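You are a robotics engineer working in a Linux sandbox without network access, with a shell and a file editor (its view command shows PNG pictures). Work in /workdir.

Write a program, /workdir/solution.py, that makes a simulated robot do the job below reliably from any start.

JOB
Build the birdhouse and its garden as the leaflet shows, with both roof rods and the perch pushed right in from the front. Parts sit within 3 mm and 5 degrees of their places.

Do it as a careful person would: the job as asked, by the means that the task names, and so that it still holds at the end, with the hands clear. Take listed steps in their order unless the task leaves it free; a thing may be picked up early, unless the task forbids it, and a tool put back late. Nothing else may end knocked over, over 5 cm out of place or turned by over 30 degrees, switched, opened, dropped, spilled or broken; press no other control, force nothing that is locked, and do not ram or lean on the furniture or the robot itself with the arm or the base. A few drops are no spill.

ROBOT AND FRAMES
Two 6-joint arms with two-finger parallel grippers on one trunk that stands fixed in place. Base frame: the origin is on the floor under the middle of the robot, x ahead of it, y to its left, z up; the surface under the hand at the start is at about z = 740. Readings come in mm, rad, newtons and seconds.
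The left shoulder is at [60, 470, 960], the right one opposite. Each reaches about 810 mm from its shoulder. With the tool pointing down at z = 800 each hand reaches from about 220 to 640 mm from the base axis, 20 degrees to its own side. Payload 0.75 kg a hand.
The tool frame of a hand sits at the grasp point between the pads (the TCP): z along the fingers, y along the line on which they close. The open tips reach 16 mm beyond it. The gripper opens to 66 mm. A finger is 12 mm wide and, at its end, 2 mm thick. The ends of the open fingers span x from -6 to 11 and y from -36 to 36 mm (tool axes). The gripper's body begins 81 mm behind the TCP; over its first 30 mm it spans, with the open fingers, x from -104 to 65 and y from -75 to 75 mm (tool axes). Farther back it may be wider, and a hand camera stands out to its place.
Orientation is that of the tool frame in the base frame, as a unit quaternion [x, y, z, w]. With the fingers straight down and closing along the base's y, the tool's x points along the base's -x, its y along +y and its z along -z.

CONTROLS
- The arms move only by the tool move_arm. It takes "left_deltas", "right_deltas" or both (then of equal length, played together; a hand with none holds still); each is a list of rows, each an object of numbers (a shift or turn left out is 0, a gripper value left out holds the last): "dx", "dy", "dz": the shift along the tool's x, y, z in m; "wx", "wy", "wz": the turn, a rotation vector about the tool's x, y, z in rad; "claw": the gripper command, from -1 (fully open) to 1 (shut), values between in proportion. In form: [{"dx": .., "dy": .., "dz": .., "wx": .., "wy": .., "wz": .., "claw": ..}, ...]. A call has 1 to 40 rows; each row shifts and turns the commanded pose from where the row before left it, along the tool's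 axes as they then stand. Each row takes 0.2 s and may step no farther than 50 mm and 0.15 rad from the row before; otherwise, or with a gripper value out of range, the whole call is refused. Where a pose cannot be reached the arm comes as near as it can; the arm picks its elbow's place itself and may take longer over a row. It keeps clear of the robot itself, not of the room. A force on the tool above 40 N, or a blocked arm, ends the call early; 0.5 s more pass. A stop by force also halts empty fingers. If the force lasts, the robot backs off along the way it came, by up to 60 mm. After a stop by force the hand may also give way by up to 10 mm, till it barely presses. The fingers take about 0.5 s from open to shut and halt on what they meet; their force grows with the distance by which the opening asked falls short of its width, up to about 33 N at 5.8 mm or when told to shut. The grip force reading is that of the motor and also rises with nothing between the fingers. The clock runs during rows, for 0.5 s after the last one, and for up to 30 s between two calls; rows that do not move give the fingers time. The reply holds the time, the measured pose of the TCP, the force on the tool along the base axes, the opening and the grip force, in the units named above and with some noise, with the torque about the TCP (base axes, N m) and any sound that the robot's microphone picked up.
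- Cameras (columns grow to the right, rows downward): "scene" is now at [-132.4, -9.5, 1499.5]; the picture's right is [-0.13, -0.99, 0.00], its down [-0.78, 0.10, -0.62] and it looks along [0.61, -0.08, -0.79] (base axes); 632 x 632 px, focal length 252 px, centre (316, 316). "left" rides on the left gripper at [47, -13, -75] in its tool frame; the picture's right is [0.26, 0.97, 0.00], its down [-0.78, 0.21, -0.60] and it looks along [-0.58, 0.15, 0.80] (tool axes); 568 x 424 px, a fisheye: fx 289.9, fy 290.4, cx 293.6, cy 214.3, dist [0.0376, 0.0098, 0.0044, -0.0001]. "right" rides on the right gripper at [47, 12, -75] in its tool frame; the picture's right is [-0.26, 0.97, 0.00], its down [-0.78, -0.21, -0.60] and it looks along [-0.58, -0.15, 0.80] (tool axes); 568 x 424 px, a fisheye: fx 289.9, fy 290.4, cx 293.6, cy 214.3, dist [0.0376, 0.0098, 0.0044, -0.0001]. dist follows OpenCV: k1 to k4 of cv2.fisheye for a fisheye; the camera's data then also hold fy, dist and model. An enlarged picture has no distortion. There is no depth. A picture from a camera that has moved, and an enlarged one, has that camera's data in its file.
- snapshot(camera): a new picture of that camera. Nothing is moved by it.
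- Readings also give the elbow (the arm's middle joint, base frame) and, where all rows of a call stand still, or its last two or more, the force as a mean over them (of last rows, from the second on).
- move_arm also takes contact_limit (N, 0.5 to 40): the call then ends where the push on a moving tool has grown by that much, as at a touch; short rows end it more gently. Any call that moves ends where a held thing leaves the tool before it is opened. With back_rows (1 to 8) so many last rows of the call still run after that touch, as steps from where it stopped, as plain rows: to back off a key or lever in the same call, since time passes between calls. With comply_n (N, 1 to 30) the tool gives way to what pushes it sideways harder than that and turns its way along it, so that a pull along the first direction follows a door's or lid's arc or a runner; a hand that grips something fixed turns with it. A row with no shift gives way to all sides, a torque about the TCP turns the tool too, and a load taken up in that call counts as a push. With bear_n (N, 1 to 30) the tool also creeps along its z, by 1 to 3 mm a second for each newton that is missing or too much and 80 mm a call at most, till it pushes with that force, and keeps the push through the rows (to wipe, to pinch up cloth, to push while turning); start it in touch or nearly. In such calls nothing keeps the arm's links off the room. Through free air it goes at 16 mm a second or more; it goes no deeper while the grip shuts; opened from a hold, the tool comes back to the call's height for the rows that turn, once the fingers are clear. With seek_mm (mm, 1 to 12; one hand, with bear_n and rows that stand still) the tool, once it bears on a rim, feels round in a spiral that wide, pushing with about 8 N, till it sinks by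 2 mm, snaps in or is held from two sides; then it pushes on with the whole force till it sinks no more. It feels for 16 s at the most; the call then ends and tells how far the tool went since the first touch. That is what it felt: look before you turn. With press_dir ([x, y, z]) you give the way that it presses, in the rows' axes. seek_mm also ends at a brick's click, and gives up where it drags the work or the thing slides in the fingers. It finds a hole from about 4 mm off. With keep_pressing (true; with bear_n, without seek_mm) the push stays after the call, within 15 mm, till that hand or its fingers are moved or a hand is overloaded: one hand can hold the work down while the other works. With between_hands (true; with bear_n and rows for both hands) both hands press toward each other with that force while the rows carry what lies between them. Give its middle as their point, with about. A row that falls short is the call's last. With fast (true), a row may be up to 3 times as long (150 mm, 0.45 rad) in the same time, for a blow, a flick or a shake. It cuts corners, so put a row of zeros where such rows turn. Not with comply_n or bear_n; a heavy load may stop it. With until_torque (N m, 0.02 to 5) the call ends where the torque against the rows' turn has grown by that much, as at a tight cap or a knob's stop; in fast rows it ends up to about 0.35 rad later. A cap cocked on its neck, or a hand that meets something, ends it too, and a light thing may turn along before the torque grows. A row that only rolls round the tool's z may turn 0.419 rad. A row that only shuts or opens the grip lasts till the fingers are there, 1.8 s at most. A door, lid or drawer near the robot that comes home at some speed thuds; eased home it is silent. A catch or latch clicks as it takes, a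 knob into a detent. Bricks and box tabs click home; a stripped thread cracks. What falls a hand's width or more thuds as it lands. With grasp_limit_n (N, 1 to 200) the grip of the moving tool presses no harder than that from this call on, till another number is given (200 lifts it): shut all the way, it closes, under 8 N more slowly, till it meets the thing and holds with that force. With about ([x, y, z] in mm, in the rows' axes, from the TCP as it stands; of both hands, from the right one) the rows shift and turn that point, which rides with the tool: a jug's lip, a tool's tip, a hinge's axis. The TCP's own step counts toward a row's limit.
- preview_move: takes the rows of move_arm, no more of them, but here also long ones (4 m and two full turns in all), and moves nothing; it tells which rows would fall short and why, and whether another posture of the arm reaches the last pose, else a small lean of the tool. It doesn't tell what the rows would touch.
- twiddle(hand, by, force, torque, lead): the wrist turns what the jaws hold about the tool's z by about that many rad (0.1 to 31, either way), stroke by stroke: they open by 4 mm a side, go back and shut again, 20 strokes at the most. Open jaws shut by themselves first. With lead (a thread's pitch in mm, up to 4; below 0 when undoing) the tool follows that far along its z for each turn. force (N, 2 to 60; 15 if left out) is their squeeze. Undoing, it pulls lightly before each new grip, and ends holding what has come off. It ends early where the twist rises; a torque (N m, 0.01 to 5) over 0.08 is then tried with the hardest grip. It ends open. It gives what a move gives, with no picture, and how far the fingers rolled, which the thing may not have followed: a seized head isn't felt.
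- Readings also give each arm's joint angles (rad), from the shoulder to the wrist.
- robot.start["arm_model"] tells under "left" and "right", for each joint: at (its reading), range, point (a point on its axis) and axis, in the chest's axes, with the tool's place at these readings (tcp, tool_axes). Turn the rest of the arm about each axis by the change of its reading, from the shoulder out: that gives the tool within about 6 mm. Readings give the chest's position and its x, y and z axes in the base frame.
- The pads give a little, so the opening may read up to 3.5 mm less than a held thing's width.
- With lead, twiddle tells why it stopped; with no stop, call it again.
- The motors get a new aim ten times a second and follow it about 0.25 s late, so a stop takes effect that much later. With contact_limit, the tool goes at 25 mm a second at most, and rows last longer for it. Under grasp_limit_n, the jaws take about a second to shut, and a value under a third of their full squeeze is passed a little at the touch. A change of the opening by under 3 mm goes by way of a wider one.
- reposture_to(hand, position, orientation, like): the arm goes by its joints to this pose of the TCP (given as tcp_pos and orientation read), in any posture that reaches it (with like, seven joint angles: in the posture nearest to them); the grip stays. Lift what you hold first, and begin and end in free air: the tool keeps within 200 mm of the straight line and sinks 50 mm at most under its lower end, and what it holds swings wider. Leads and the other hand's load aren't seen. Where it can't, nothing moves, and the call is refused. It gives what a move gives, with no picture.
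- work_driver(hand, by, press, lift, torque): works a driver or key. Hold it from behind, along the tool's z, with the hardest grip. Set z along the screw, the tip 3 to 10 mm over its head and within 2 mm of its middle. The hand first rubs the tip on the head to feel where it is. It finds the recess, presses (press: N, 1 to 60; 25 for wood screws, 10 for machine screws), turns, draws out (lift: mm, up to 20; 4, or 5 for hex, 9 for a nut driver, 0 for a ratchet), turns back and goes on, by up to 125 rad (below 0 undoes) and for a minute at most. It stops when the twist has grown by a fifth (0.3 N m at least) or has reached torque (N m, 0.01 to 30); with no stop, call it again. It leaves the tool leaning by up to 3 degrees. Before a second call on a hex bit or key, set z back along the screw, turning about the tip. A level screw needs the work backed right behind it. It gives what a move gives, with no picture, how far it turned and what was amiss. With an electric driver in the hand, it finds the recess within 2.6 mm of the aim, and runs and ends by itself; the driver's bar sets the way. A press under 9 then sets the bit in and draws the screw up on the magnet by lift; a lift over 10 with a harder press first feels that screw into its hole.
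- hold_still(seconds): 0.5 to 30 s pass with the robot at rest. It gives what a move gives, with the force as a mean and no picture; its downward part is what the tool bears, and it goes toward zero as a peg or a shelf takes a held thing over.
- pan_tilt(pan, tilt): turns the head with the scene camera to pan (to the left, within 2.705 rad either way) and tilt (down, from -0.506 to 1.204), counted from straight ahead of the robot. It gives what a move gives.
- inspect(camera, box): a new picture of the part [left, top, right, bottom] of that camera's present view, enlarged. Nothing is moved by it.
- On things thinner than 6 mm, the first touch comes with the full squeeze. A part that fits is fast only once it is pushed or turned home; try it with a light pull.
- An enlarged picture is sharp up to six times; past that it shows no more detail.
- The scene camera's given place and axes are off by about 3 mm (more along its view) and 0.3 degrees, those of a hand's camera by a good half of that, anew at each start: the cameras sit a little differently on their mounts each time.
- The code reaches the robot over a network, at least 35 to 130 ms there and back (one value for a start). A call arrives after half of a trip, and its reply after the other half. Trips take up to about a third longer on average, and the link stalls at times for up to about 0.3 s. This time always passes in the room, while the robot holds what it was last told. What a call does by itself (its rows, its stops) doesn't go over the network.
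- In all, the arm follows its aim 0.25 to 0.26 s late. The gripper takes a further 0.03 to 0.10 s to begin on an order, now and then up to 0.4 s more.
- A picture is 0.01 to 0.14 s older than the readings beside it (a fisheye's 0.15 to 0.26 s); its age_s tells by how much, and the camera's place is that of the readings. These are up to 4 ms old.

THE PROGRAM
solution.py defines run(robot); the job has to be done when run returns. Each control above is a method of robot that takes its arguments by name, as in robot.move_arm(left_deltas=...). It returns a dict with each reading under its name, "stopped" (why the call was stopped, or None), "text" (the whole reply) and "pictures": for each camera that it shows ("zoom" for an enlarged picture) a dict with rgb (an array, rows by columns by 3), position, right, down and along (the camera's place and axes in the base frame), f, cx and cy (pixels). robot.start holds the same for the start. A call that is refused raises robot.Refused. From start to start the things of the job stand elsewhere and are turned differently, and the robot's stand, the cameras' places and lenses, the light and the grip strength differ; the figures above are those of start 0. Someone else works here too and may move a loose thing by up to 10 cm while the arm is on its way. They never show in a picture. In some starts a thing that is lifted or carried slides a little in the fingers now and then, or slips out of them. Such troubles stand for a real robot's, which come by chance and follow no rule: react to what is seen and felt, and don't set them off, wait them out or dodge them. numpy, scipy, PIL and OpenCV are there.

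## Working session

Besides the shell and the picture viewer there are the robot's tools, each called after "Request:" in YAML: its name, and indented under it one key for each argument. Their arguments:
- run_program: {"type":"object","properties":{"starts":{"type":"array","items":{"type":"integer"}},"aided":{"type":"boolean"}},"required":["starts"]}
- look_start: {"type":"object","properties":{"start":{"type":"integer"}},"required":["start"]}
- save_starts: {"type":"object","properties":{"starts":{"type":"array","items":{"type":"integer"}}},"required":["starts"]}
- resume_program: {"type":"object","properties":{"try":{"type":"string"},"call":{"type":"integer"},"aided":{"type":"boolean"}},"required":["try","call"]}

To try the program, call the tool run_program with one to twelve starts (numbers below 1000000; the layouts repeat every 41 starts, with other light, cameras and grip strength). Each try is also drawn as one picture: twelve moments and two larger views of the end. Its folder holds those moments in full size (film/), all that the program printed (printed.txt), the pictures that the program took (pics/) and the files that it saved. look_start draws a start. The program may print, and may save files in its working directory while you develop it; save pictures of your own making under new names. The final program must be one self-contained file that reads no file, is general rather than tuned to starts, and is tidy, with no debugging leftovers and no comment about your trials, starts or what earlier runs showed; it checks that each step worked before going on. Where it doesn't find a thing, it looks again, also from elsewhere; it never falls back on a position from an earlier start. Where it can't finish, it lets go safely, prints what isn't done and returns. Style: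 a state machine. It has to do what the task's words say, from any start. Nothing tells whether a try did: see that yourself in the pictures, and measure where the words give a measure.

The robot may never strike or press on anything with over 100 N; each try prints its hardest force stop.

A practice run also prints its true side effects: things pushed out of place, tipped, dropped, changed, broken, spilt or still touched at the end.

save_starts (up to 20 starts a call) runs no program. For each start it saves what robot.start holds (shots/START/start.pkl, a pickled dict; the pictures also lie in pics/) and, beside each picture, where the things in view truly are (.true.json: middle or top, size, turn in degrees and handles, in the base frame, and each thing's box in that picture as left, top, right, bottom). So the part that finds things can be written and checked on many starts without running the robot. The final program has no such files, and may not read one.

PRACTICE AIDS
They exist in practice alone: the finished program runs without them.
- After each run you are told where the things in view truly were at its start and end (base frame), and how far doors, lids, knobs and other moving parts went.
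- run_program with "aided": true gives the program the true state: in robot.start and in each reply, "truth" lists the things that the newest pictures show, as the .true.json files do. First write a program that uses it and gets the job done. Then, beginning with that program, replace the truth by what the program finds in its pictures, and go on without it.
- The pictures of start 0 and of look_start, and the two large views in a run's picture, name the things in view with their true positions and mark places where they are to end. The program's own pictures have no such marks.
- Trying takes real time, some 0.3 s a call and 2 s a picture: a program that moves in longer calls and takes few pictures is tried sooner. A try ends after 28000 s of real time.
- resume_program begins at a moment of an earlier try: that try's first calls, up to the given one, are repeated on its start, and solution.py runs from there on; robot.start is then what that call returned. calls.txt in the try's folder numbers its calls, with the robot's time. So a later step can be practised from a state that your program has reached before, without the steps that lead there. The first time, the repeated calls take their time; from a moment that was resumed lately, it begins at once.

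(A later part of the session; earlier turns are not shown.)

```bash
cd /workdir && wc -l src/*.py && cat build.py && cat exp/dev.py && cat tools/dry.sh && cat exp/p1.py
```

```text
   136 src/a_geometry.py
   319 src/b_shapes.py
    61 src/c_world.py
   321 src/d_vision.py
   307 src/e_arm.py
   529 src/f_plan.py
   174 src/g_eyes.py
   213 src/h_hands.py
   250 src/i_job.py
  2310 total
import glob,sys,re
def text(final=False):
    out=[]
    for f in sorted(glob.glob('/workdir/src/*.py')):
        out.append(open(f).read().strip('\n'))
    s='\n\n\n'.join(out)+'\n'
    if final: s='\n'.join(l for l in s.split('\n') if not l.rstrip().endswith('#DBG'))
    return s
HEAD="""import sys,signal,os,threading,faulthandler
def _stop(*a): raise SystemExit('watchdog')
try: signal.signal(signal.SIGALRM,_stop); signal.alarm(%d)
except ValueError: pass
faulthandler.dump_traceback_later(%d+20,exit=True,file=open('hang.txt','w'))
"""
if __name__=='__main__':
    mode=sys.argv[1] if len(sys.argv)>1 else 'lib'
    limit=int(sys.argv[2]) if len(sys.argv)>2 else 300
    open('/workdir/tools/sol.py','w').write(text())
    head=HEAD%(limit,limit)+"sys.path.insert(0,'/workdir/tools')\n"
    if mode=='final': open('/workdir/solution.py','w').write(text(True))
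    elif mode=='dev': open('/workdir/solution.py','w').write(head+"from sol import *\n")
    elif mode!='lib': open('/workdir/solution.py','w').write(head+open(mode).read())
import os; os.environ['OPENBLAS_NUM_THREADS']='1'
import sol,dbg,traceback,cv2
cv2.setNumThreads(1)
said=[]
sol.print=lambda *a: said.append(' '.join(map(str,a)))
RESUME=None
STOP=None
def hook(job,state):
    if STOP and state=='choose' and all(s.done for s in job.seats if STOP in s.name): raise SystemExit('stop')
def run(robot):
    r=dbg.Counting(robot);dbg.S['hook']=hook;job=None
    try:
        if RESUME:
            job=dbg.load(RESUME);_,n,state=os.path.basename(RESUME)[:-4].split('_',2);r.calls=int(n)
            job.run(getattr(job,state))
        else:
            job=sol.Job(r);job.run(job.survey)
    except BaseException as e:
        dbg.log('CRASH',traceback.format_exc());print('CRASH',repr(e))
    print('done',sum(s.done for s in job.seats),'setbacks',len(said),said[-1:] )
cd /workdir; python3 build.py
(timeout 550 python3 exp/p1.py 0 1 2 3 4 5 6 7 8 9 2>&1| grep -v 'table [0-9]' >/tmp/a.txt) & timeout 550 python3 exp/p1.py 10 11 12 13 14 15 16 17 18 19 2>&1| grep -v 'table [0-9]' > /tmp/b.txt; wait; cat /tmp/a.txt /tmp/b.txt | grep -v SETBACK
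# offline dry run of the planner: parts and arms are teleported
import os; os.environ['OPENBLAS_NUM_THREADS']='1'
import sys,time; sys.path.insert(0,'tools')
from truth import *
from top import *
import dbg,sol
V=os.environ.get('V')
dbg.S.update(echo=True,dump=False,dir='/tmp/dbg')
if not V: sol.log=lambda *a: print('  !route',end='') if 'route' in a[0] and a[1]>3 else None
sol.note=lambda *a: None
def go(arm,j): arm.joints=j;arm.place_links()
class Dry(Bench):
    def travel(s,arm,j):
        if np.abs(j-arm.joints).max()>0.02:
            if V=='2': print('   travel',arm.side,arm.joints,j,arm.hand.pose[:3,3].round(),arm.tool(j)[:3,3].round(),arm.gap)
            route(s.world,arm,j);go(arm,j)
    def drag(s,p):
        p.arm.gap=p.opening
        s.travel(p.arm,p.arm.solve(p.part.pose@p.grip@shift(z=-STANDOFF),p.flip))
        s.floor.local=p.seat[-1];go(p.arm,p.arm.solve(p.part.pose@p.grip@shift(z=-STANDOFF),p.flip))
        print(' DRAG%s%d(%d,%d,%d)'%(p.arm.side[0],len(p.seat),*s.floor.pose[:2,3],heading(s.floor.pose)/DEG),end='')
        if V: print(dbg.plantext(p))
    def take(s,p):
        a=p.arm;a.gap=p.opening
        if V: print(dbg.plantext(p))
        else: print(' %s%s%.1f'%('>' if p.passes_on else ''.join(w[0] for w in p.seat.name.split()).upper(),a.side[0],p.cost),end='')
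        s.travel(a,a.solve(p.part.pose@p.grip@shift(z=-STANDOFF),p.flip))
        go(a,a.solve(p.part.pose@p.grip,p.flip));p.part.parent,p.part.local=a.hand,inverse(p.grip);a.held=p.part;a.gap=p.width
    def insert(s,a,seat): a.glide(seat.pose_at(0)@inverse(a.held.local))
    def oversee(s,*a): pass
Arm.follow=lambda s,path,*a,**k: go(s,path[-1])
class DJ(Job):
    def recover(s): return None
    def finish(s): pass
Arm.grip=lambda s,g: setattr(s,'gap',g)
Eyes.review=lambda s: None
ims=[]
for k in map(int,sys.argv[1:]):
    t=time.time();W,L,A=world_of(k)
    j=DJ(L.robot);b=j.bench;b.__class__=Dry
    j.world=b.world=W;j.arms=b.arms=(L,A);b.floor=W['floor'];j.steps=leaflet_steps(b.floor);j.seats=sum(j.steps,[])
    for a in (L,A): go(a,np.array([0.45*a.sign,-0.45,1.95,0,1.45,0]))
    j.counts.update(surveys=1,calibrations=1)
    print(k,'(%d,%d,%d):'%(*b.floor.pose[:2,3],heading(b.floor.pose)/DEG),end='');j.run(j.choose);print(' [%.0fs]'%(time.time()-t),flush=True)
```

```bash
cd /workdir && cat src/a_geometry.py src/b_shapes.py src/c_world.py
```

```text
"""Builds the birdhouse kit and its garden with two soft arms.

Every thing on the table has a model whose edges are fitted to the scene and
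hand pictures. The same fits calibrate the arms while they work. A state
machine takes each part through finding, picking, inserting and checking.
Lengths are in mm, angles in rad, and poses are 4 x 4 matrices.
"""
import itertools
from collections import Counter, namedtuple

import cv2
import numpy as np
from scipy import ndimage
from scipy.spatial.transform import Rotation
from dbg import note, log  #DBG

DEG = np.pi / 180
X, Y, Z = np.eye(3)
TABLE_Z = 740.0


# ---------------------------------------------------------------- geometry

def pose(position=(0, 0, 0), rotation=np.eye(3)):
    position, rotation = np.asarray(position, float), np.asarray(rotation, float)
    result = np.zeros(np.broadcast_shapes(position.shape[:-1], rotation.shape[:-2]) + (4, 4))
    result[..., :3, :3] = rotation
    result[..., :3, 3] = position
    result[..., 3, 3] = 1
    return result


def shift(x=0.0, y=0.0, z=0.0):
    return pose(np.stack(np.broadcast_arrays(x, y, z), -1))


def spin(vector):
    """Rotation matrices of rotation vectors."""
    vector = np.array(vector, float)
    return Rotation.from_rotvec(vector.reshape(-1, 3)).as_matrix().reshape(vector.shape + (3,))


def turn(axis, angle):
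    """Turns about one unit axis."""
    cross, angle = np.cross(np.eye(3), axis), np.asarray(angle, float)[..., None, None]
    return pose(rotation=np.eye(3) + np.sin(angle) * cross + (1 - np.cos(angle)) * (cross @ cross))


def inverse(frame):
    back = np.swapaxes(frame[..., :3, :3], -1, -2)
    return pose(-(back @ frame[..., :3, 3:])[..., 0], back)


def nudge(step):
    """The pose of a six-vector: a shift, then a rotation vector."""
    step = np.asarray(step, float)
    return pose(step[..., :3], spin(step[..., 3:]))


def step_of(frame):
    """The six-vector of a pose."""
    vector = Rotation.from_matrix(frame[..., :3, :3].reshape(-1, 3, 3)).as_rotvec()
    return np.concatenate([frame[..., :3, 3], vector.reshape(frame.shape[:-2] + (3,))], -1)


def carry(frame, points):
    """Points (n x 3) moved by one pose or by a stack of poses."""
    return np.asarray(points, float) @ np.swapaxes(frame[..., :3, :3], -1, -2) + frame[..., None, :3, 3]


def place_of(frame, point):
    return frame[..., :3, :3] @ np.asarray(point, float) + frame[..., :3, 3]


def norm(vector):
    return np.linalg.norm(vector, axis=-1)


def unit(vector):
    vector = np.asarray(vector, float)
    return vector / (norm(vector)[..., None] + 1e-12)


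def axes(z, x):
    """The rotation with this z axis and with its x axis nearest to x."""
    z = unit(z)
    y = unit(np.cross(z, x))
    return np.stack(np.broadcast_arrays(np.cross(y, z), y, z), -1)


def about(point, frame):
    """The motion `frame` carried out about a point."""
    return pose(point) @ frame @ pose(-np.asarray(point, float))


def adjoint(frame):
    """Turns a small step in the frame's axes into one in its parent's axes."""
    rotation = frame[:3, :3]
    result = np.zeros((6, 6))
    result[:3, :3] = result[3:, 3:] = rotation
    result[:3, 3:] = np.cross(frame[:3, 3], rotation.T).T
    return result


def doubt(millimetres, degrees, pivot=(0, 0, 0)):
    """The covariance of a pose that may shift, and turn about a pivot, by so much."""
    root = adjoint(pose(pivot)) * np.r_[np.ones(3) * millimetres, np.ones(3) * degrees * DEG]
    return root @ root.T


def flat_doubt(millimetres, degrees):
    return doubt((millimetres, millimetres, 0), (0, 0, degrees))


def root_of(covariance):
    """A thin matrix whose product with its transpose is the pose covariance."""
    scale = np.array([1, 1, 1, 100, 100, 100.0])
    values, vectors = np.linalg.eigh(covariance * np.outer(scale, scale))
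    keep = values > 1e-6
    return vectors[:, keep] * np.sqrt(values[keep]) / scale[:, None]


def between(start, end, millimetres, radians):
    """Poses on the straight way from start (left out) to end, in steps no longer than given."""
    step = step_of(inverse(start) @ end)
    count = int(max(norm(step[:3]) / millimetres, norm(step[3:]) / radians)) + 1
    return start @ nudge(np.outer(np.arange(1, count + 1) / count, step))


def heading(frame):
    return np.arctan2(frame[..., 1, 0], frame[..., 0, 0])


def flattened(frame):
    """The part of a motion that stays in its level plane."""
    return shift(*frame[:2, 3]) @ turn(Z, heading(frame))
# ---------------------------------------------------------------- shapes

(NOTHING, ROBOT, CLOTH, LAWN, BURNT, BIRCH, OAK, TEAL, RED, WHITE,
 YELLOW, BLUE, PINK, LEAF, PRINT) = range(15)
UPRIGHT = pose(rotation=np.c_[X, Z, -Y])


def rectangle(x, y, width, height):
    return np.array([(-1, -1), (1, -1), (1, 1), (-1, 1)]) * (width / 2, height / 2) + (x, y)


def circle(x, y, radius, corners=16):
    angles = np.arange(corners) * 2 * np.pi / corners
    return np.c_[np.cos(angles), np.sin(angles)] * radius / np.cos(np.pi / corners) ** 0.6 + (x, y)


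def diamond(x, y, width, height):
    return np.array([(1, 0), (0, 1), (-1, 0), (0, -1)]) * (width / 2, height / 2) + (x, y)


def mirrored(half):
    """A whole outline from its right half, given from the bottom up."""
    half = np.array(half, float)
    return np.vstack([half, half[::-1] * (-1, 1)])


class Solid:
    """An anticlockwise outline with holes, drawn out along its frame's z, maybe to another outline."""

    FINE = 5

    def __init__(self, outline, low, high, face, rim=None, holes=(), frame=np.eye(4), top=None):
        outline = np.array(outline, float)
        top = outline if top is None else np.array(top, float)
        holes = [np.array(hole, float)[::-1] for hole in holes]
        self.loops = [[outline] + holes, [top] + holes]
        self.levels = (low, high)
        self.face, self.rim, self.frame = face, face if rim is None else rim, frame

    def rings(self):
        """Each loop's lower and upper corners in the shape's frame."""
        for pair in zip(*self.loops):
            yield [carry(self.frame, np.c_[loop, np.full(len(loop), z)]) for loop, z in zip(pair, self.levels)]

    def distance(self, points):
        """Signed distance, with the wider of the two outlines for both."""
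        local = carry(inverse(self.frame), points)
        loops = max(self.loops, key=lambda loops: np.ptp(loops[0], axis=0).prod())
        low, high = loops[0].min(0) - 2, loops[0].max(0) + 2
        fine = self.FINE if np.max(high - low) < 150 else 2
        inside = np.zeros(((high - low) * fine + 2).astype(int)[::-1], np.uint8)
        cv2.fillPoly(inside, [np.round((loop - low) * fine).astype(np.int32) for loop in loops], 1)
        field = (cv2.distanceTransform(1 - inside, cv2.DIST_L2, 5) - cv2.distanceTransform(inside, cv2.DIST_L2, 5))
        near = np.clip(local[:, :2], low, high)
        cell = np.round((near - low) * fine).astype(int)
        across = field[cell[:, 1], cell[:, 0]] / fine + norm(local[:, :2] - near)
        along = np.maximum(self.levels[0] - local[:, 2], local[:, 2] - self.levels[1])
        return np.where((across > 0) & (along > 0), np.hypot(across, along), np.maximum(across, along))


def block(x, y, z, colour, **more):
    """A box from three (low, high) ranges."""
    return Solid(rectangle(np.mean(x), np.mean(y), np.ptp(x), np.ptp(y)), *z, colour, **more)


def turned(profile, frame=np.eye(4)):
    """Solids of revolution from rows of (low z, its radius, high z, its radius, colour)."""
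    return [Solid(circle(0, 0, r0), z0, z1, colour, frame=frame, top=circle(0, 0, r1))
            for z0, r0, z1, r1, colour in profile]


def board(outline, colour, holes=()):
    """An upright 6 mm board with burnt edges."""
    return Solid(outline, -3, 3, colour, BURNT, holes, UPRIGHT)


def tab(x, width):
    return [Solid(rectangle(x, 0, width, 6), -7, 0, BIRCH),
            Solid(rectangle(x, 0, width - 2, 4), -8.5, -7, BIRCH, top=rectangle(x, 0, width, 6))]


def within(loops, points):
    """Which points of the plane lie inside the outline and outside its holes."""
    a = np.vstack(loops)
    b = np.vstack([np.roll(loop, -1, 0) for loop in loops])
    x, y = points[:, :1], points[:, 1:2]
    slope = (b[:, 0] - a[:, 0]) / (b[:, 1] - a[:, 1] + 1e-12)
    return (((a[:, 1] > y) != (b[:, 1] > y)) & (x < a[:, 0] + (y - a[:, 1]) * slope)).sum(1) % 2 == 1


class Shape:
    """A rigid set of solids with what seeing and planning need of it; a turned shape has an axis."""

    def __init__(self, solids, spacing=2.5, axis=np.zeros(3)):
        self.solids, self.axis = solids, axis
        quads, colours, edges = [], [], []
        for solid in solids:
            up = solid.frame[:3, 2]
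            for low, high in solid.rings():
                low_next, high_next = np.roll(low, -1, 0), np.roll(high, -1, 0)
                out = unit(np.cross(high_next - low, high - low_next))
                quads += list(np.stack([low, low_next, high_next, high], 1))
                colours += [solid.rim] * len(low)
                for i in range(len(low)):
                    edges += [(low[i], low_next[i], out[i], -up, solid.rim != solid.face),
                              (high[i], high_next[i], out[i], up, solid.rim != solid.face),
                              (low[i], high[i], out[i], out[i - 1], False)]
        self.quads, self.quad_colours = np.array(quads), np.array(colours)
        self.quad_normals = unit(np.cross(self.quads[:, 2] - self.quads[:, 0], self.quads[:, 3] - self.quads[:, 1]))
        self.low, self.high = self.quads.min((0, 1)), self.quads.max((0, 1))
        self.middle, self.radius = (self.low + self.high) / 2, norm(self.high - self.low) / 2
        self.corners = np.array(list(itertools.product(*zip(self.low, self.high))))
        start, end, first, second, contrast = (np.array(column) for column in zip(*edges))
        counts = np.maximum(np.round(norm(end - start) / spacing), 1).astype(int)
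        which = np.repeat(np.arange(len(counts)), counts)
        share = np.concatenate([(np.arange(count) + 0.5) / count for count in counts])
        self.edge_points = start[which] + share[:, None] * (end - start)[which]
        self.edge_steps = ((end - start) / counts[:, None])[which]
        self.edge_normals = np.stack([first, second], 1)[which]
        self.edge_contrast = contrast[which]
        self.field = self.patches = None

    def outline_points(self, spacing):
        """Points on the edges, about so far apart."""
        cells = np.floor(self.edge_points / spacing + 0.001)
        order = np.argsort(-norm((self.edge_points - self.middle) / (self.high - self.low)))
        return self.edge_points[order[np.unique(cells[order], axis=0, return_index=True)[1]]]

    def skin(self):
        """Evenly spread points of the surface: places, normals, colours and the area of each."""
        if self.patches is None:
            extent = self.high - self.low
            pitch = np.sqrt((extent * np.roll(extent, 1)).sum() / 260)
            found = []
            for axis, sign in itertools.product(range(3), (-1, 1)):
                area = np.prod(extent) / extent[axis]
                count = int(area / pitch ** 2) + 1
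                share = np.insert(np.c_[(np.arange(count) + 0.5) / count, (np.arange(count) * 0.618034 + 0.3) % 1],
                                  axis, 0.5, axis=1)
                eye = self.middle + sign * 20000 * np.eye(3)[axis]
                rays = unit(self.low + share * extent - eye)
                depth, colour = self.cast(eye, rays)
                hit = np.isfinite(depth)
                found.append((eye + rays[hit] * depth[hit, None], -rays[hit], colour[hit],
                              np.full(hit.sum(), area / count)))
            self.patches = [np.concatenate(column) for column in zip(*found)]
        return self.patches

    def cast(self, eye, rays):
        """Distance and colour of the first surface along each ray from one eye."""
        depth, colour = np.full(len(rays), np.inf), np.full(len(rays), NOTHING)
        first, second = (self.low - eye) / (rays + 1e-12), (self.high - eye) / (rays + 1e-12)
        near = np.nonzero(np.maximum(np.minimum(first, second).max(1), 0) <= np.maximum(first, second).min(1))[0]
        if not len(near):
            return depth, colour
        rays = rays[near]
        facing = ((self.quads[:, 0] - eye) * self.quad_normals).sum(1) < 0
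        quads, normals = self.quads[facing] - eye, self.quad_normals[facing]
        sides = np.cross(quads, np.roll(quads, -1, 1))
        quad, ray = np.nonzero((sides.reshape(-1, 3) @ rays.T <= 0).reshape(len(quads), 4, len(rays)).all(1))
        hits = [(ray, (quads[quad, 0] * normals[quad]).sum(1) / ((rays[ray] * normals[quad]).sum(1) - 1e-12),
                 self.quad_colours[facing][quad])]
        for solid in self.solids:
            start = (eye - solid.frame[:3, 3]) @ solid.frame[:3, :3]
            if not solid.levels[0] <= start[2] <= solid.levels[1]:
                side = int(start[2] > solid.levels[1])
                ways = rays @ solid.frame[:3, :3]
                reach = (solid.levels[side] - start[2]) / (ways[:, 2] + 1e-12)
                spots = start[:2] + ways[:, :2] * reach[:, None]
                outline = solid.loops[side][0]
                ray = np.nonzero((reach > 0) & (spots > outline.min(0)).all(1) & (spots < outline.max(0)).all(1))[0]
                if len(ray):
                    ray = ray[within(solid.loops[side], spots[ray])]
                    hits.append((ray, reach[ray], np.full(len(ray), solid.face)))
        ray, reach, paint = (np.concatenate(column) for column in zip(*hits))
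        order = np.argsort(-reach)
        order = order[reach[order] > 0]
        depth[near[ray[order]]], colour[near[ray[order]]] = reach[order], paint[order]
        return depth, colour

    def distance(self, points):
        """Signed distance of points; only roughly where it is over 12 mm."""
        if self.field is None:
            pitch = max(1.0, self.radius / 60)
            grid = np.meshgrid(*[np.arange(a - 14, b + 14 + pitch, pitch) for a, b in zip(self.low, self.high)],
                               indexing="ij")
            nodes = np.stack(grid, -1).reshape(-1, 3)
            values = np.min([solid.distance(nodes) for solid in self.solids], 0)
            self.field = (pitch, values.reshape(grid[0].shape).astype(np.float32))
        pitch, values = self.field
        result = norm(np.maximum(np.abs(points - self.middle) - (self.high - self.low) / 2, 0))
        near = result < 12
        result[near] = ndimage.map_coordinates(values, ((points[near] - self.low + 14) / pitch).T, order=1)
        return result


class Body:
    """A rigid thing: its pose within its parent and the covariance of that pose."""

    def __init__(self, name, shape=None, parent=None, local=None):
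        self.name, self.shape, self.parent, self.local = name, shape, parent, local
        self.covariance = np.zeros((6, 6))
        self.seen, self.match, self.sighted = 0.0, 0.0, None
        self.freedom = np.r_[1, 1, 1, np.ones(3) if shape is None else 1 - shape.axis]

    @property
    def pose(self):
        return self.local if self.parent is None else self.parent.pose @ self.local

    @property
    def known(self):
        return all(link.local is not None for link in self.chain())

    @property
    def middle(self):
        return place_of(self.pose, self.shape.middle)

    def chain(self):
        return [self] + ([] if self.parent is None else self.parent.chain())

    def put(self, frame):
        self.local = frame if self.parent is None else inverse(self.parent.pose) @ frame

    def attach(self, parent):
        frame, self.parent = self.pose, parent
        self.put(frame)


# ---------------------------------------------------------------- the kit

PITCH = 40 * DEG
APEX = 92 + 55 * np.tan(PITCH)
FRONT_Y, BACK_Y, HOUSE_Y = -17.0, 77.0, 30.0
FLOOR_THICKNESS = 18.0
EYE_HEIGHT = 9.7


def slope(side):
    """The frame at the foot of a gable's lug: z out of the roof, y to the back."""
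    return shift(z=APEX) @ turn(Y, side * PITCH) @ shift(x=side * 47)


def gable_shape(entrance):
    holes = [circle(0, 80, 16, 28), circle(0, 44, 4.15)] if entrance else []
    solids = [board(mirrored([(55, 0), (55, 92), (4.2, 134.6), (3.3, 120)]), BIRCH, holes)]
    for side in (-1, 1):
        solids += tab(28 * side, 22)
        solids.append(Solid(rectangle(0, 8, 20, 16), -3, 3, BIRCH, holes=[circle(0, EYE_HEIGHT, 3.55)],
                            frame=slope(side) @ UPRIGHT))
        solids.append(Solid(circle(0, EYE_HEIGHT, 4, 6), -2.98, 2.98, BURNT, holes=[circle(0, EYE_HEIGHT, 3.5)],
                            frame=slope(side) @ UPRIGHT))
        solids.append(Solid(rectangle(0, 0, 20, 6), 16, 20, BIRCH, frame=slope(side), top=rectangle(0, 0, 14, 3)))
    if entrance:
        solids.append(Solid(mirrored([(14, 32), (24, 60), (24, 94), (12, 106)]), 3, 9, YELLOW, BURNT, holes, UPRIGHT))
    return Shape(solids)


def fence_shape():
    half = [(30, 0), (30, 30), (24, 38), (18, 30), (18, 26), (14, 26), (14, 30), (8, 38), (2, 30), (2, 26)]
    return Shape([board(mirrored(half), WHITE, [rectangle(x, 14, 4, 12) for x in (-16, 0, 16)])] + tab(0, 30), 2)


def floor_shape():
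    holes = []
    for side in (-1, 1):
        holes += [rectangle(28 * side, FRONT_Y, 22.3, 6.3), rectangle(28 * side, BACK_Y, 22.3, 6.3),
                  rectangle(52 * side, HOUSE_Y, 6.3, 44.3), rectangle(48 * side, -93, 30.3, 6.3),
                  circle(60 * side, -58, 4.15)]
    return Shape([Solid(rectangle(0, 0, 170, 210), -9, 0, LAWN, BURNT, holes),
                  Solid(rectangle(0, 0, 170, 210), -FLOOR_THICKNESS, -9, BURNT)], 3.5)


def rest_shape():
    solids = [block((-65, 65), (-60, 60), (0, 10), OAK)]
    for x, y, gap in [(x, y, 3.5) for x in (-45, 0) for y in (-42, 50)] + [(45, -16, 7), (45, 8, 7)]:
        fork = mirrored([(15, 10), (15, 28), (gap, 28), (gap, 25.4 - gap)])
        solids.append(Solid(fork, -4, 4, OAK, frame=shift(x, y) @ UPRIGHT))
    return Shape(solids, 4)


def holder_shape(depth, width, height, holes=()):
    pits = [Solid(circle(0, y, 4.15), height - 1, height + 0.02, BURNT) for y in holes]
    return Shape([block((-depth / 2, depth / 2), (-width / 2, width / 2), (0, height), OAK), *pits], 5)


def tulip_shape(colour):
    return Shape(turned([(-8, 3, -6.7, 4, BIRCH), (-6.7, 4, 0, 4, BIRCH), (0, 7.8, 6.3, 4, LEAF), (6.3, 4, 24, 4, LEAF),
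                         (24, 6, 31, 11, colour), (31, 11, 43, 11, colour), (43, 11, 46, 8, colour)]), 1.5, Z)


LYING = turn(X, -np.pi / 2)
SHAPES = {
    "floor": floor_shape(),
    "plain gable": gable_shape(False),
    "entrance gable": gable_shape(True),
    "wall": Shape([board(rectangle(0, 45.5, 87, 91), TEAL, [diamond(0, 60, 22, 28)])] + tab(0, 44)),
    "ridge": Shape([board(mirrored([(42.8, 0), (43.7, 12.3), (50.3, 12.3), (51.2, 0), (65, 0), (65, 42), (55, 52)]),
                          WHITE, [diamond(x, 42, 10.5, 12) for x in (-26, 0, 26)])]),
    "roof": Shape([board(rectangle(0, 0, 130, 84), RED, [rectangle(x, 0, 6.6, 20.8) for x in (-47, 47)])]),
    "rod": Shape(turned([(-20, 5.6, -18.5, 7, YELLOW), (-18.5, 7, 0, 7, YELLOW),
                         (0, 3, 126.5, 3, OAK), (126.5, 3, 128, 2, OAK)], LYING), 2, Y),
    "perch": Shape(turned([(-40, 5.1, -38.5, 6.5, BLUE), (-38.5, 6.5, 0, 6.5, BLUE),
                           (0, 4, 14.5, 4, OAK), (14.5, 4, 16, 3, OAK)], LYING), 1.5, Y),
    "fence": fence_shape(),
    "pink tulip": tulip_shape(PINK),
    "yellow tulip": tulip_shape(YELLOW),
    "wall holder": holder_shape(150, 210, 15),
    "roof holder": holder_shape(160, 160, 19),
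    "garden holder": holder_shape(60, 200, 15, (25, 75)),
    "rod rest": rest_shape(),
    "leaflet": Shape([block((0, 4), (-210, 210), (0, 297), PRINT, frame=turn(Y, 28 * DEG))], 10),
}


def lying(shape):
    """The poses, but for place and heading, in which a part lies on the table."""
    angles = [84 * DEG] if shape.axis[2] else [0] if shape.axis[1] else [np.pi / 2, -np.pi / 2]
    frames = turn(X, angles) @ pose(-shape.middle)
    return shift(z=TABLE_Z - carry(frames, shape.edge_points)[..., 2].min(1)) @ frames


# Each holder's load: name, shape and place in the holder.
STOCK = {
    "wall holder": [("plain gable", "plain gable", shift(0, 81, 15)), ("entrance gable", "entrance gable", shift(0, 27, 15)),
                    ("second wall", "wall", shift(0, -27, 15)), ("first wall", "wall", shift(0, -81, 15))],
    "roof holder": [("ridge", "ridge", shift(0, 54, 5)), ("first roof panel", "roof", shift(0, 0, 47)),
                    ("second roof panel", "roof", shift(0, -54, 47))],
    "rod rest": [("first rod", "rod", shift(-45, -50, 25)), ("second rod", "rod", shift(0, -50, 25)),
                 ("perch", "perch", shift(45, 15.5, 25))],
    "garden holder": [("first fence", "fence", shift(0, -75, 15)), ("second fence", "fence", shift(0, -25, 15)),
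                      ("pink tulip", "pink tulip", shift(0, 25, 15)), ("yellow tulip", "yellow tulip", shift(0, 75, 15))],
}
LOOSE = ("perch", "pink tulip", "yellow tulip")
WORK_LOW, WORK_HIGH = np.array([170, -540]), np.array([820, 600])


class World:
    """All bodies, as far as their places are known."""

    def __init__(self):
        self.things = {name: Body(name, SHAPES[name]) for name in ["floor", *STOCK, "leaflet"]}
        for holder, load in STOCK.items():
            for name, shape, place in load:
                self.things[name] = Body(name, SHAPES[shape], *(() if name in LOOSE else (self[holder], place)))
        self.platform = Body("platform", SHAPES["platform"], None, np.eye(4))
        self.links = [self.platform]
        self.near_edge, self.far_edge = WORK_LOW[0], WORK_HIGH[0]

    def __getitem__(self, name):
        return self.things[name]

    def known(self):
        return [thing for thing in self.things.values() if thing.known]

    def obstacles(self, *without):
        """All that an arm has to keep clear of, but for the other arm."""
        return [thing for thing in self.known() if thing not in without] + [self.platform]

    def group(self, body):
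        """The things that move with a body."""
        return [thing for thing in self.things.values() if body in thing.chain()]

    def cast(self, eye, rays, without=()):
        """Distance and colour of what each ray meets first."""
        with np.errstate(divide="ignore"):
            depth = np.where(rays[:, 2] < -0.01, (TABLE_Z - eye[2]) / rays[:, 2], 1e5)
        spots = eye[:2] + rays[:, :2] * depth[:, None]
        colour = np.where(((spots > WORK_LOW) & (spots < WORK_HIGH)).all(1), CLOTH, NOTHING)
        for body in self.known() + self.links:
            if body in without:
                continue
            frame = body.pose
            way = place_of(frame, body.shape.middle) - eye
            clear = way @ way - body.shape.radius ** 2
            near = np.nonzero(rays @ way > (np.sqrt(clear) if clear > 0 else -np.inf))[0]
            if len(near):
                reach, paint = body.shape.cast((eye - frame[:3, 3]) @ frame[:3, :3], rays[near] @ frame[:3, :3])
                first = reach < depth[near]
                depth[near[first]], colour[near[first]] = reach[first], paint[first]
        return depth, colour
```

```bash
cd /workdir && cat src/d_vision.py
```

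```text
# ---------------------------------------------------------------- seeing

# Each paint in good light, and how much darker and brighter it may look.
PAINTS = {ROBOT: ((58, 59, 59), 0.1, 1.7), CLOTH: ((180, 174, 208), 0.4, 1.5), LAWN: ((144, 203, 126), 0.3, 1.45),
          BURNT: ((95, 69, 53), 0.1, 1.35), BIRCH: ((215, 195, 142), 0.35, 1.45), OAK: ((190, 155, 108), 0.45, 1.45),
          TEAL: ((66, 190, 195), 0.25, 1.45), RED: ((185, 65, 66), 0.35, 1.55), WHITE: ((235, 237, 227), 0.4, 1.3),
          YELLOW: ((250, 218, 56), 0.35, 1.35), BLUE: ((61, 115, 207), 0.3, 1.5), PINK: ((245, 160, 192), 0.4, 1.35),
          LEAF: ((58, 150, 84), 0.25, 1.4), PRINT: ((240, 245, 237), 0.55, 1.3)}


def colour_table():
    """How well each colour, at 64 levels a channel, passes for each paint: 0 to 1."""
    def chroma(rgb):
        level = np.log(rgb + 20.0)
        return level - level.mean(-1, keepdims=True), level.mean(-1)

    tint, light = chroma(np.indices((64, 64, 64), np.float32).reshape(3, -1).T * 4 + 2)
    table = np.zeros((len(tint), len(PAINTS) + 1), np.float32)
    for paint, (rgb, darkest, brightest) in PAINTS.items():
        for gain in np.geomspace(darkest, brightest, 12):
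            own_tint, own_light = chroma(np.minimum(np.array(rgb) * gain, 255))
            error, depth = tint - own_tint, norm(own_tint)
            along = error @ unit(own_tint)
            misfit = (((error ** 2).sum(1) - along ** 2) / (0.045 + 0.13 * depth) ** 2
                      + (along / (0.045 + 0.27 * depth)) ** 2 + ((light - own_light) / 0.15) ** 2)
            table[:, paint] = np.maximum(table[:, paint], (1 + misfit / 5) ** -3)
    return np.minimum(1.4 * table / (table.max(1, keepdims=True) + 0.03), 1)


COLOUR_TABLE = colour_table()


def picture_pose(picture):
    rotation = Rotation.from_matrix(np.c_[picture["right"], picture["down"], picture["along"]])
    return pose(picture["position"], rotation.as_matrix())


class Camera(Body):
    """A camera with its lens and its colour cast."""

    def __init__(self, name, picture, parent, local):
        super().__init__(name, None, parent, local)
        self.lens = picture
        self.size = np.array(picture["rgb"].shape[1::-1])
        self.balance = np.ones(3, np.float32)
        self.find_balance(picture)

    def find_balance(self, picture):
        """Sets the gains that give the tablecloth its own colour."""
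        table = np.array([(x, y, TABLE_Z) for x in range(280, 640, 8) for y in range(-420, 480, 8)])
        spots = self.pixels(carry(inverse(picture_pose(picture)), table)).astype(int)
        spots = spots[((spots >= 0) & (spots < self.size)).all(1)]
        rgb = cv2.blur(picture["rgb"], (3, 3))[spots[:, 1], spots[:, 0]] + 1.0
        ratio = rgb / PAINTS[CLOTH][0]
        ratio /= ratio.mean(1, keepdims=True)
        cloth = (np.abs(ratio - 1).max(1) < 0.16) & (rgb.min(1) > 100) & (rgb.max(1) < 252)
        if cloth.sum() > 100:
            self.balance = (1 / np.median(ratio[cloth], 0)).astype(np.float32)

    def pixels(self, points):
        """Where points of the camera's frame lie in its plain picture."""
        lens = self.lens
        if "dist" in lens:
            off = norm(points[..., :2]) + 1e-9
            angle = np.minimum(np.arctan2(off, points[..., 2]), 1.5)
            flat = points[..., :2] * (angle * np.polyval([*lens["dist"][::-1], 1], angle ** 2) / off)[..., None]
        else:
            flat = points[..., :2] / np.maximum(points[..., 2:], 1)
        return flat * (lens["f"], lens.get("fy", lens["f"])) + (lens["cx"], lens["cy"])

    def box(self, points, margin):
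        """The square of the plain picture around these points, with a margin in mm."""
        local = carry(inverse(self.pose), points)
        spots, rim = self.pixels(local), (margin * self.lens["f"] / norm(local))[:, None]
        low, high = np.clip((spots - rim).min(0), 0, self.size), np.clip((spots + rim).max(0), 0, self.size)
        half = np.clip(np.max(high - low), self.size[0] / 7, self.size[1]) / 2
        middle = np.clip((low + high) / 2, half, self.size - half)
        return [float(value) for value in (*(middle - half), *(middle + half))]


class View:
    """An enlarged picture, which has no distortion, and the camera that took it."""

    def __init__(self, picture, camera):
        self.camera, self.focal = camera, picture["f"]
        self.centre = np.array([picture["cx"], picture["cy"]]) - 0.5
        self.size = np.array(picture["rgb"].shape[1::-1])
        self.rgb = cv2.GaussianBlur(picture["rgb"].astype(np.float32), (0, 0), 0.8)
        self.raw = picture["rgb"]  #DBG
        balanced = np.where(self.rgb > 251, 255, np.minimum(self.rgb * camera.balance, 255))
        self.codes = (balanced / 4).astype(np.int32) @ np.array([4096, 64, 1], np.int32)

    def pixels(self, local):
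        return local[..., :2] / np.maximum(local[..., 2:], 1) * self.focal + self.centre

    def inside(self, pixels, margin=0):
        return ((pixels >= margin) & (pixels <= self.size - 1 - margin)).all(-1)

    def rays(self, pixels):
        return unit(np.c_[(pixels - self.centre) / self.focal, np.ones(len(pixels))] @ self.camera.pose[:3, :3].T)

    def likeness(self, pixels, paints):
        """How well the picture passes for these paints at these pixels."""
        cells = np.clip(np.rint(pixels), 0, self.size - 1).astype(int)
        return COLOUR_TABLE[self.codes[cells[..., 1], cells[..., 0]], paints]

    def colours(self, pixels):
        return cv2.remap(self.rgb, pixels.astype(np.float32), None, cv2.INTER_LINEAR, borderMode=cv2.BORDER_REPLICATE)


class Edges:
    """The points on things' edges that a view should show, with the paints on their two sides."""

    def __init__(self, world, view, things):
        self.view = view
        to_camera = inverse(view.camera.pose)
        found = []
        for index, thing in enumerate(things):
            shape, frame = thing.shape, to_camera @ thing.pose
            points = carry(frame, shape.edge_points)
            facing = (shape.edge_normals * (points @ frame[:3, :3])[:, None]).sum(2) < 0
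            sharp = shape.edge_contrast | (shape.edge_normals.prod(1).sum(1) < 0.8)
            keep = ((facing[:, 0] != facing[:, 1]) | (facing[:, 0] & sharp)) & (points[:, 2] > 25)
            keep &= view.inside(view.pixels(points), 5)
            points, steps = points[keep], shape.edge_steps[keep] @ frame[:3, :3].T
            along = view.pixels(points + steps / 2) - view.pixels(points - steps / 2)
            keep = np.diff(np.floor(np.cumsum(np.minimum(norm(along) / 5, 1))), prepend=0) > 0
            found.append((points[keep], unit(along[keep])[:, ::-1] * (1, -1), np.full(keep.sum(), index)))
        points, normals, owners = (np.concatenate(column) for column in zip(*found))
        pixels, distance = view.pixels(points), norm(points)
        probes = pixels[:, None] + normals[:, None] * np.array([-3, -0.05, 0.05, 3])[:, None]
        depth, paint = (values.reshape(-1, 4) for values in
                        world.cast(view.camera.pose[:3, 3], view.rays(probes.reshape(-1, 2))))
        keep = (np.abs(depth[:, 1:3].min(1) - distance) < 1) & (paint[:, 0] == paint[:, 1]) & (paint[:, 2] == paint[:, 3])
        keep &= (paint[:, 1] != paint[:, 2]) | (np.abs(depth[:, 1] - depth[:, 2]) > 4)
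        self.points, self.pixels, self.normals = points[keep], pixels[keep], normals[keep]
        self.owners, self.paints = owners[keep], paint[keep, 1:3]
        self.tolerance = np.hypot(0.55, 0.13 * view.focal / self.points[:, 2])

    def slopes(self, body, things):
        """Pixels that each point moves across its edge for a small step of the body."""
        sign = np.array([body in thing.chain() for thing in things], int) - (body in self.view.camera.chain())
        depth = self.points[:, 2:]
        push = np.c_[self.normals, -(self.normals * self.points[:, :2] / depth).sum(1)] * self.view.focal / depth
        step = adjoint(inverse(self.view.camera.pose) @ body.pose)
        return sign[self.owners, None] * np.c_[push, np.cross(self.points, push)] @ step

    def candidates(self, reach, most=5):
        """Offsets and merits of the likeliest edges in the picture across each point."""
        if not len(reach):
            return np.zeros((0, most)), np.zeros((0, most))
        view, limit = self.view, int(reach.max()) + 3
        offsets = np.arange(-limit, limit + 1)
        line = self.pixels[:, None] + self.normals[:, None] * offsets[:, None]
        aside = (self.normals[:, ::-1] * (1, -1))[:, None]
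        before, on, after = view.colours(line - aside), view.colours(line), view.colours(line + aside)
        mean = (before + on + after) / 3
        rise = norm(mean[:, 2:] - mean[:, :-2])
        low, top, high = rise[:, :-2], rise[:, 1:-1], rise[:, 2:]
        row, column = np.nonzero((top > low) & (top >= high) & (top > 4) & (np.abs(offsets[2:-2]) <= reach[:, None]))
        low, top, high = low[row, column], top[row, column], high[row, column]
        offset = offsets[column + 2] + (low - high) / (low - 2 * top + high) / 2
        contrast = (top / (mean[row, column + 2].mean(1) + 50)) ** 2
        askew = norm(after[row, column + 2] - before[row, column + 2]) / top
        merit = contrast / (contrast + 0.006) * np.exp(-(askew / 0.5) ** 2)
        for side, sign in enumerate((-1, 1)):
            spot = self.pixels[row] + self.normals[row] * (offset + 2.4 * sign)[:, None]
            own, other = self.paints[row, side], self.paints[row, 1 - side]
            unlike = (1 - view.likeness(spot, other)) * np.where(own == NOTHING, 1, 0.35)
            merit *= 0.15 + 0.85 * np.maximum(view.likeness(spot, own), unlike)
        merits, places = np.zeros((2, len(reach), len(offsets)))
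        merits[row, column], places[row, column] = merit, offset
        best = np.argsort(-merits, 1)[:, :most]
        return np.take_along_axis(places, best, 1), np.take_along_axis(merits, best, 1)


RANDOM = np.random.default_rng(0)
POINT_WEIGHT, CLUTTER = 0.15, 0.06


def climb(slopes, places, merits, widths, states):
    """Robust least squares from several states at once, for each set of tolerances in turn."""
    for width in widths:
        gaps = places - (states @ slopes.T)[..., None]
        pull = merits * np.exp(-0.5 * (gaps / width[:, None]) ** 2)
        support = pull.sum(2)
        scores = POINT_WEIGHT * np.log1p(support / CLUTTER).sum(1) - (states ** 2).sum(1) / 2
        scale = POINT_WEIGHT / (support + CLUTTER) / width ** 2
        information = (slopes.T * (scale * support)[:, None]) @ slopes + np.eye(slopes.shape[1])
        force = (scale * (pull * gaps).sum(2)) @ slopes - states
        states = states + np.linalg.solve(information, force[..., None])[..., 0]
    best = np.argmax(scores)
    return states[best], information[best], support[best]


def fit(world, views, things, doubts):
    """Moves the bodies in `doubts`, each within its covariance, till the things' edges match the views.

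    The bodies are settled in the order given. Each gets its new covariance; each thing gets the
    number of its edge points that should show (seen) and the share of them that do (match).
    """
    note("fit", world, views, things, doubts)  #DBG
    roots = {body: root_of(covariance * np.outer(body.freedom, body.freedom)) for body, covariance in doubts.items()}
    origins = {body: body.local for body in doubts}
    ends = np.cumsum([root.shape[1] for root in roots.values()])
    blocks = [slice(end - root.shape[1], end) for end, root in zip(ends, roots.values())]
    state, spread = np.zeros(ends[-1]), np.eye(ends[-1])
    for attempt in range(5):
        edges = [Edges(world, view, things) for view in views]
        slopes = [np.hstack([edge.slopes(body, things) @ root for body, root in roots.items()]) for edge in edges]
        places, merits = (np.vstack(column) for column in zip(*[
            edge.candidates(np.minimum(3 * norm(slope @ spread) + 7, 70)) for edge, slope in zip(edges, slopes)]))
        slopes, tolerance = np.vstack(slopes), np.concatenate([edge.tolerance for edge in edges])
        places += (slopes @ state)[:, None]
        before = state.copy()
        for block in [block for block in blocks if attempt == 0 and slopes[:, block].any()]:
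            own, later = norm(slopes[:, block]), norm(slopes[:, block.stop:])
            states = np.tile(state[:block.stop], (14 if own.max(initial=0) > 2.5 else 1, 1))
            states[1:, block] = RANDOM.normal(size=states[1:, block].shape)
            widths = [np.sqrt(tolerance ** 2 + later ** 2 + (share * own) ** 2) for share in 0.7 ** np.arange(1, 12)]
            state[:block.stop] = climb(slopes[:, :block.stop], places, merits, widths, states)[0]
        widths = [tolerance * factor for factor in (3, 2.3, 1.7, 1.3, 1, 1, 1)]
        state, information, support = climb(slopes, places, merits, widths, state[None])
        spread = np.linalg.cholesky(np.linalg.inv(information))
        for (body, root), block in zip(roots.items(), blocks):
            body.local = origins[body] @ nudge(root @ state[block])
            body.covariance = root @ spread[block] @ (root @ spread[block]).T
        if np.abs(slopes @ (state - before) / tolerance).max(initial=0) < 3:
            break
    owners = np.concatenate([edge.owners for edge in edges])
    worth = np.concatenate([np.where(edge.paints[:, 0] == edge.paints[:, 1], 0.3, 1) for edge in edges])
    for index, thing in enumerate(things):
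        own = owners == index
        thing.seen = worth[own].sum()
        thing.match = (worth * np.minimum(support / 0.3, 1))[own].sum() / max(thing.seen, 1)
    note("fitted", world, views, things, doubts, edges, support, state, blocks)  #DBG


class Search:
    """Scores poses of a body by the colours that one view shows where the things' surfaces would lie."""

    CELL = 3

    def __init__(self, world, view, body, things):
        self.world, self.view, self.body, self.things = world, view, body, things
        self.eye = view.camera.pose[:3, 3]
        self.cells = np.stack(np.meshgrid(*[np.arange(0, n + self.CELL, self.CELL) for n in view.size]), -1)
        depth, paint = world.cast(self.eye, view.rays(self.cells.reshape(-1, 2)), things)
        self.depth, self.paint = depth.reshape(self.cells.shape[:2]), paint.reshape(self.cells.shape[:2])
        self.explained = np.full(self.depth.shape, 0.4)
        for paint in np.unique(self.paint):
            area = ndimage.binary_dilation(self.paint == paint)
            likeness = 0.8 if paint == PRINT else view.likeness(self.cells, paint)
            self.explained = np.maximum(self.explained, area * likeness)

    def surface(self, count):
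        """So many points of the things' surfaces, as in Shape.skin, in the body's frame."""
        found = []
        for thing in self.things:
            frame = inverse(self.body.pose) @ thing.pose
            points, normals, paints, areas = thing.shape.skin()
            found.append((carry(frame, points), normals @ frame[:3, :3].T, paints, areas))
        columns = [np.concatenate(column) for column in zip(*found)]
        keep = RANDOM.permutation(len(columns[0]))[:count]
        return [column[keep] for column in columns]

    def scores(self, poses, surface):
        """For each pose the matching area that it adds to the picture, and the area that it shows."""
        view = self.view
        points, normals, paints, areas = surface
        if self.body in view.camera.chain():
            poses = self.body.pose @ inverse(poses) @ self.body.pose
        frames = inverse(view.camera.pose) @ poses
        local = carry(frames, points)
        pixels, distance = view.pixels(local), norm(local)
        column, row = np.moveaxis(np.rint(np.clip(pixels, 0, view.size - 1) / self.CELL).astype(int), -1, 0)
        facing = np.maximum(-(normals @ np.swapaxes(frames[:, :3, :3], 1, 2) * local).sum(2), 0) / distance
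        shown = areas * facing * view.inside(pixels) * (distance < self.depth[row, column] + 8) * (local[..., 2] > 20)
        return (shown * (view.likeness(pixels, paints) - self.explained[row, column])).sum(1), shown.sum(1)

    def unhidden(self, frame, surface):
        """The part of the surface that the things do not hide from each other at this pose."""
        if self.body not in self.view.camera.chain():
            self.body.put(frame)
        way = carry(self.body.pose, surface[0]) - self.eye
        others = [body for body in self.world.known() + self.world.links if body not in self.things]
        keep = self.world.cast(self.eye, unit(way), others)[0] > norm(way) - 3
        return [column[keep] for column in surface]

    def best(self, poses, covariance, leads=4):
        """Improves the best of the poses by random steps; gives them with their scores, best first."""
        surface, root = self.surface(400), root_of(covariance)
        scores = np.concatenate([self.scores(part, surface)[0] for part in np.array_split(poses, len(poses) // 500 + 1)])
        surface, results = self.surface(1500), []
        for _ in range(leads):
            frame = poses[np.argmax(scores)]
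            steps = step_of(inverse(frame) @ poses)
            scores[(norm(steps[:, :3]) < 25) & (norm(steps[:, 3:]) < 0.5)] = -np.inf
            for share in 0.72 ** np.arange(8):
                steps = np.vstack([np.zeros(6), RANDOM.normal(size=(70, root.shape[1])) @ root.T * share])
                trials = about(place_of(frame, self.body.shape.middle), nudge(steps)) @ frame
                gains, shown = self.scores(trials, self.unhidden(frame, surface))
                frame = trials[np.argmax(gains)]
            results.append((gains.max(), gains.max() / (0.6 * shown[np.argmax(gains)] + 1), frame))
        return sorted(results, key=lambda result: -result[0])

    def guesses(self, stances, count=2500):
        """Poses, turned at random from the stances, that put a painted point on a pixel of its colour."""
        points, _, paints, _ = self.surface(1500)
        bright = [paint for paint in np.unique(paints) if paint not in (BURNT, OAK, LEAF)] or [OAK]
        spots = self.eye + self.view.rays(self.cells.reshape(-1, 2)) * self.depth.reshape(-1, 1)
        near = ((spots[:, :2] > WORK_LOW) & (spots[:, :2] < WORK_HIGH + (150, 0))).all(1)
        found = []
        for paint in bright:
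            gain = np.maximum(self.view.likeness(self.cells, paint) - self.explained, 0).ravel() ** 3 * near + 1e-9
            number = count // len(bright)
            rays = self.view.rays(self.cells.reshape(-1, 2)[RANDOM.choice(len(gain), number, p=gain / gain.sum())])
            poses = turn(Z, RANDOM.uniform(-np.pi, np.pi, number)) @ RANDOM.choice(stances, number)
            marks = (poses[:, :3, :3] @ RANDOM.choice(points[paints == paint], number)[..., None])[..., 0] + poses[:, :3, 3]
            found.append(pose(self.eye + rays * ((marks[:, 2] - self.eye[2]) / rays[:, 2])[:, None] - marks) @ poses)
        return np.concatenate(found)
```

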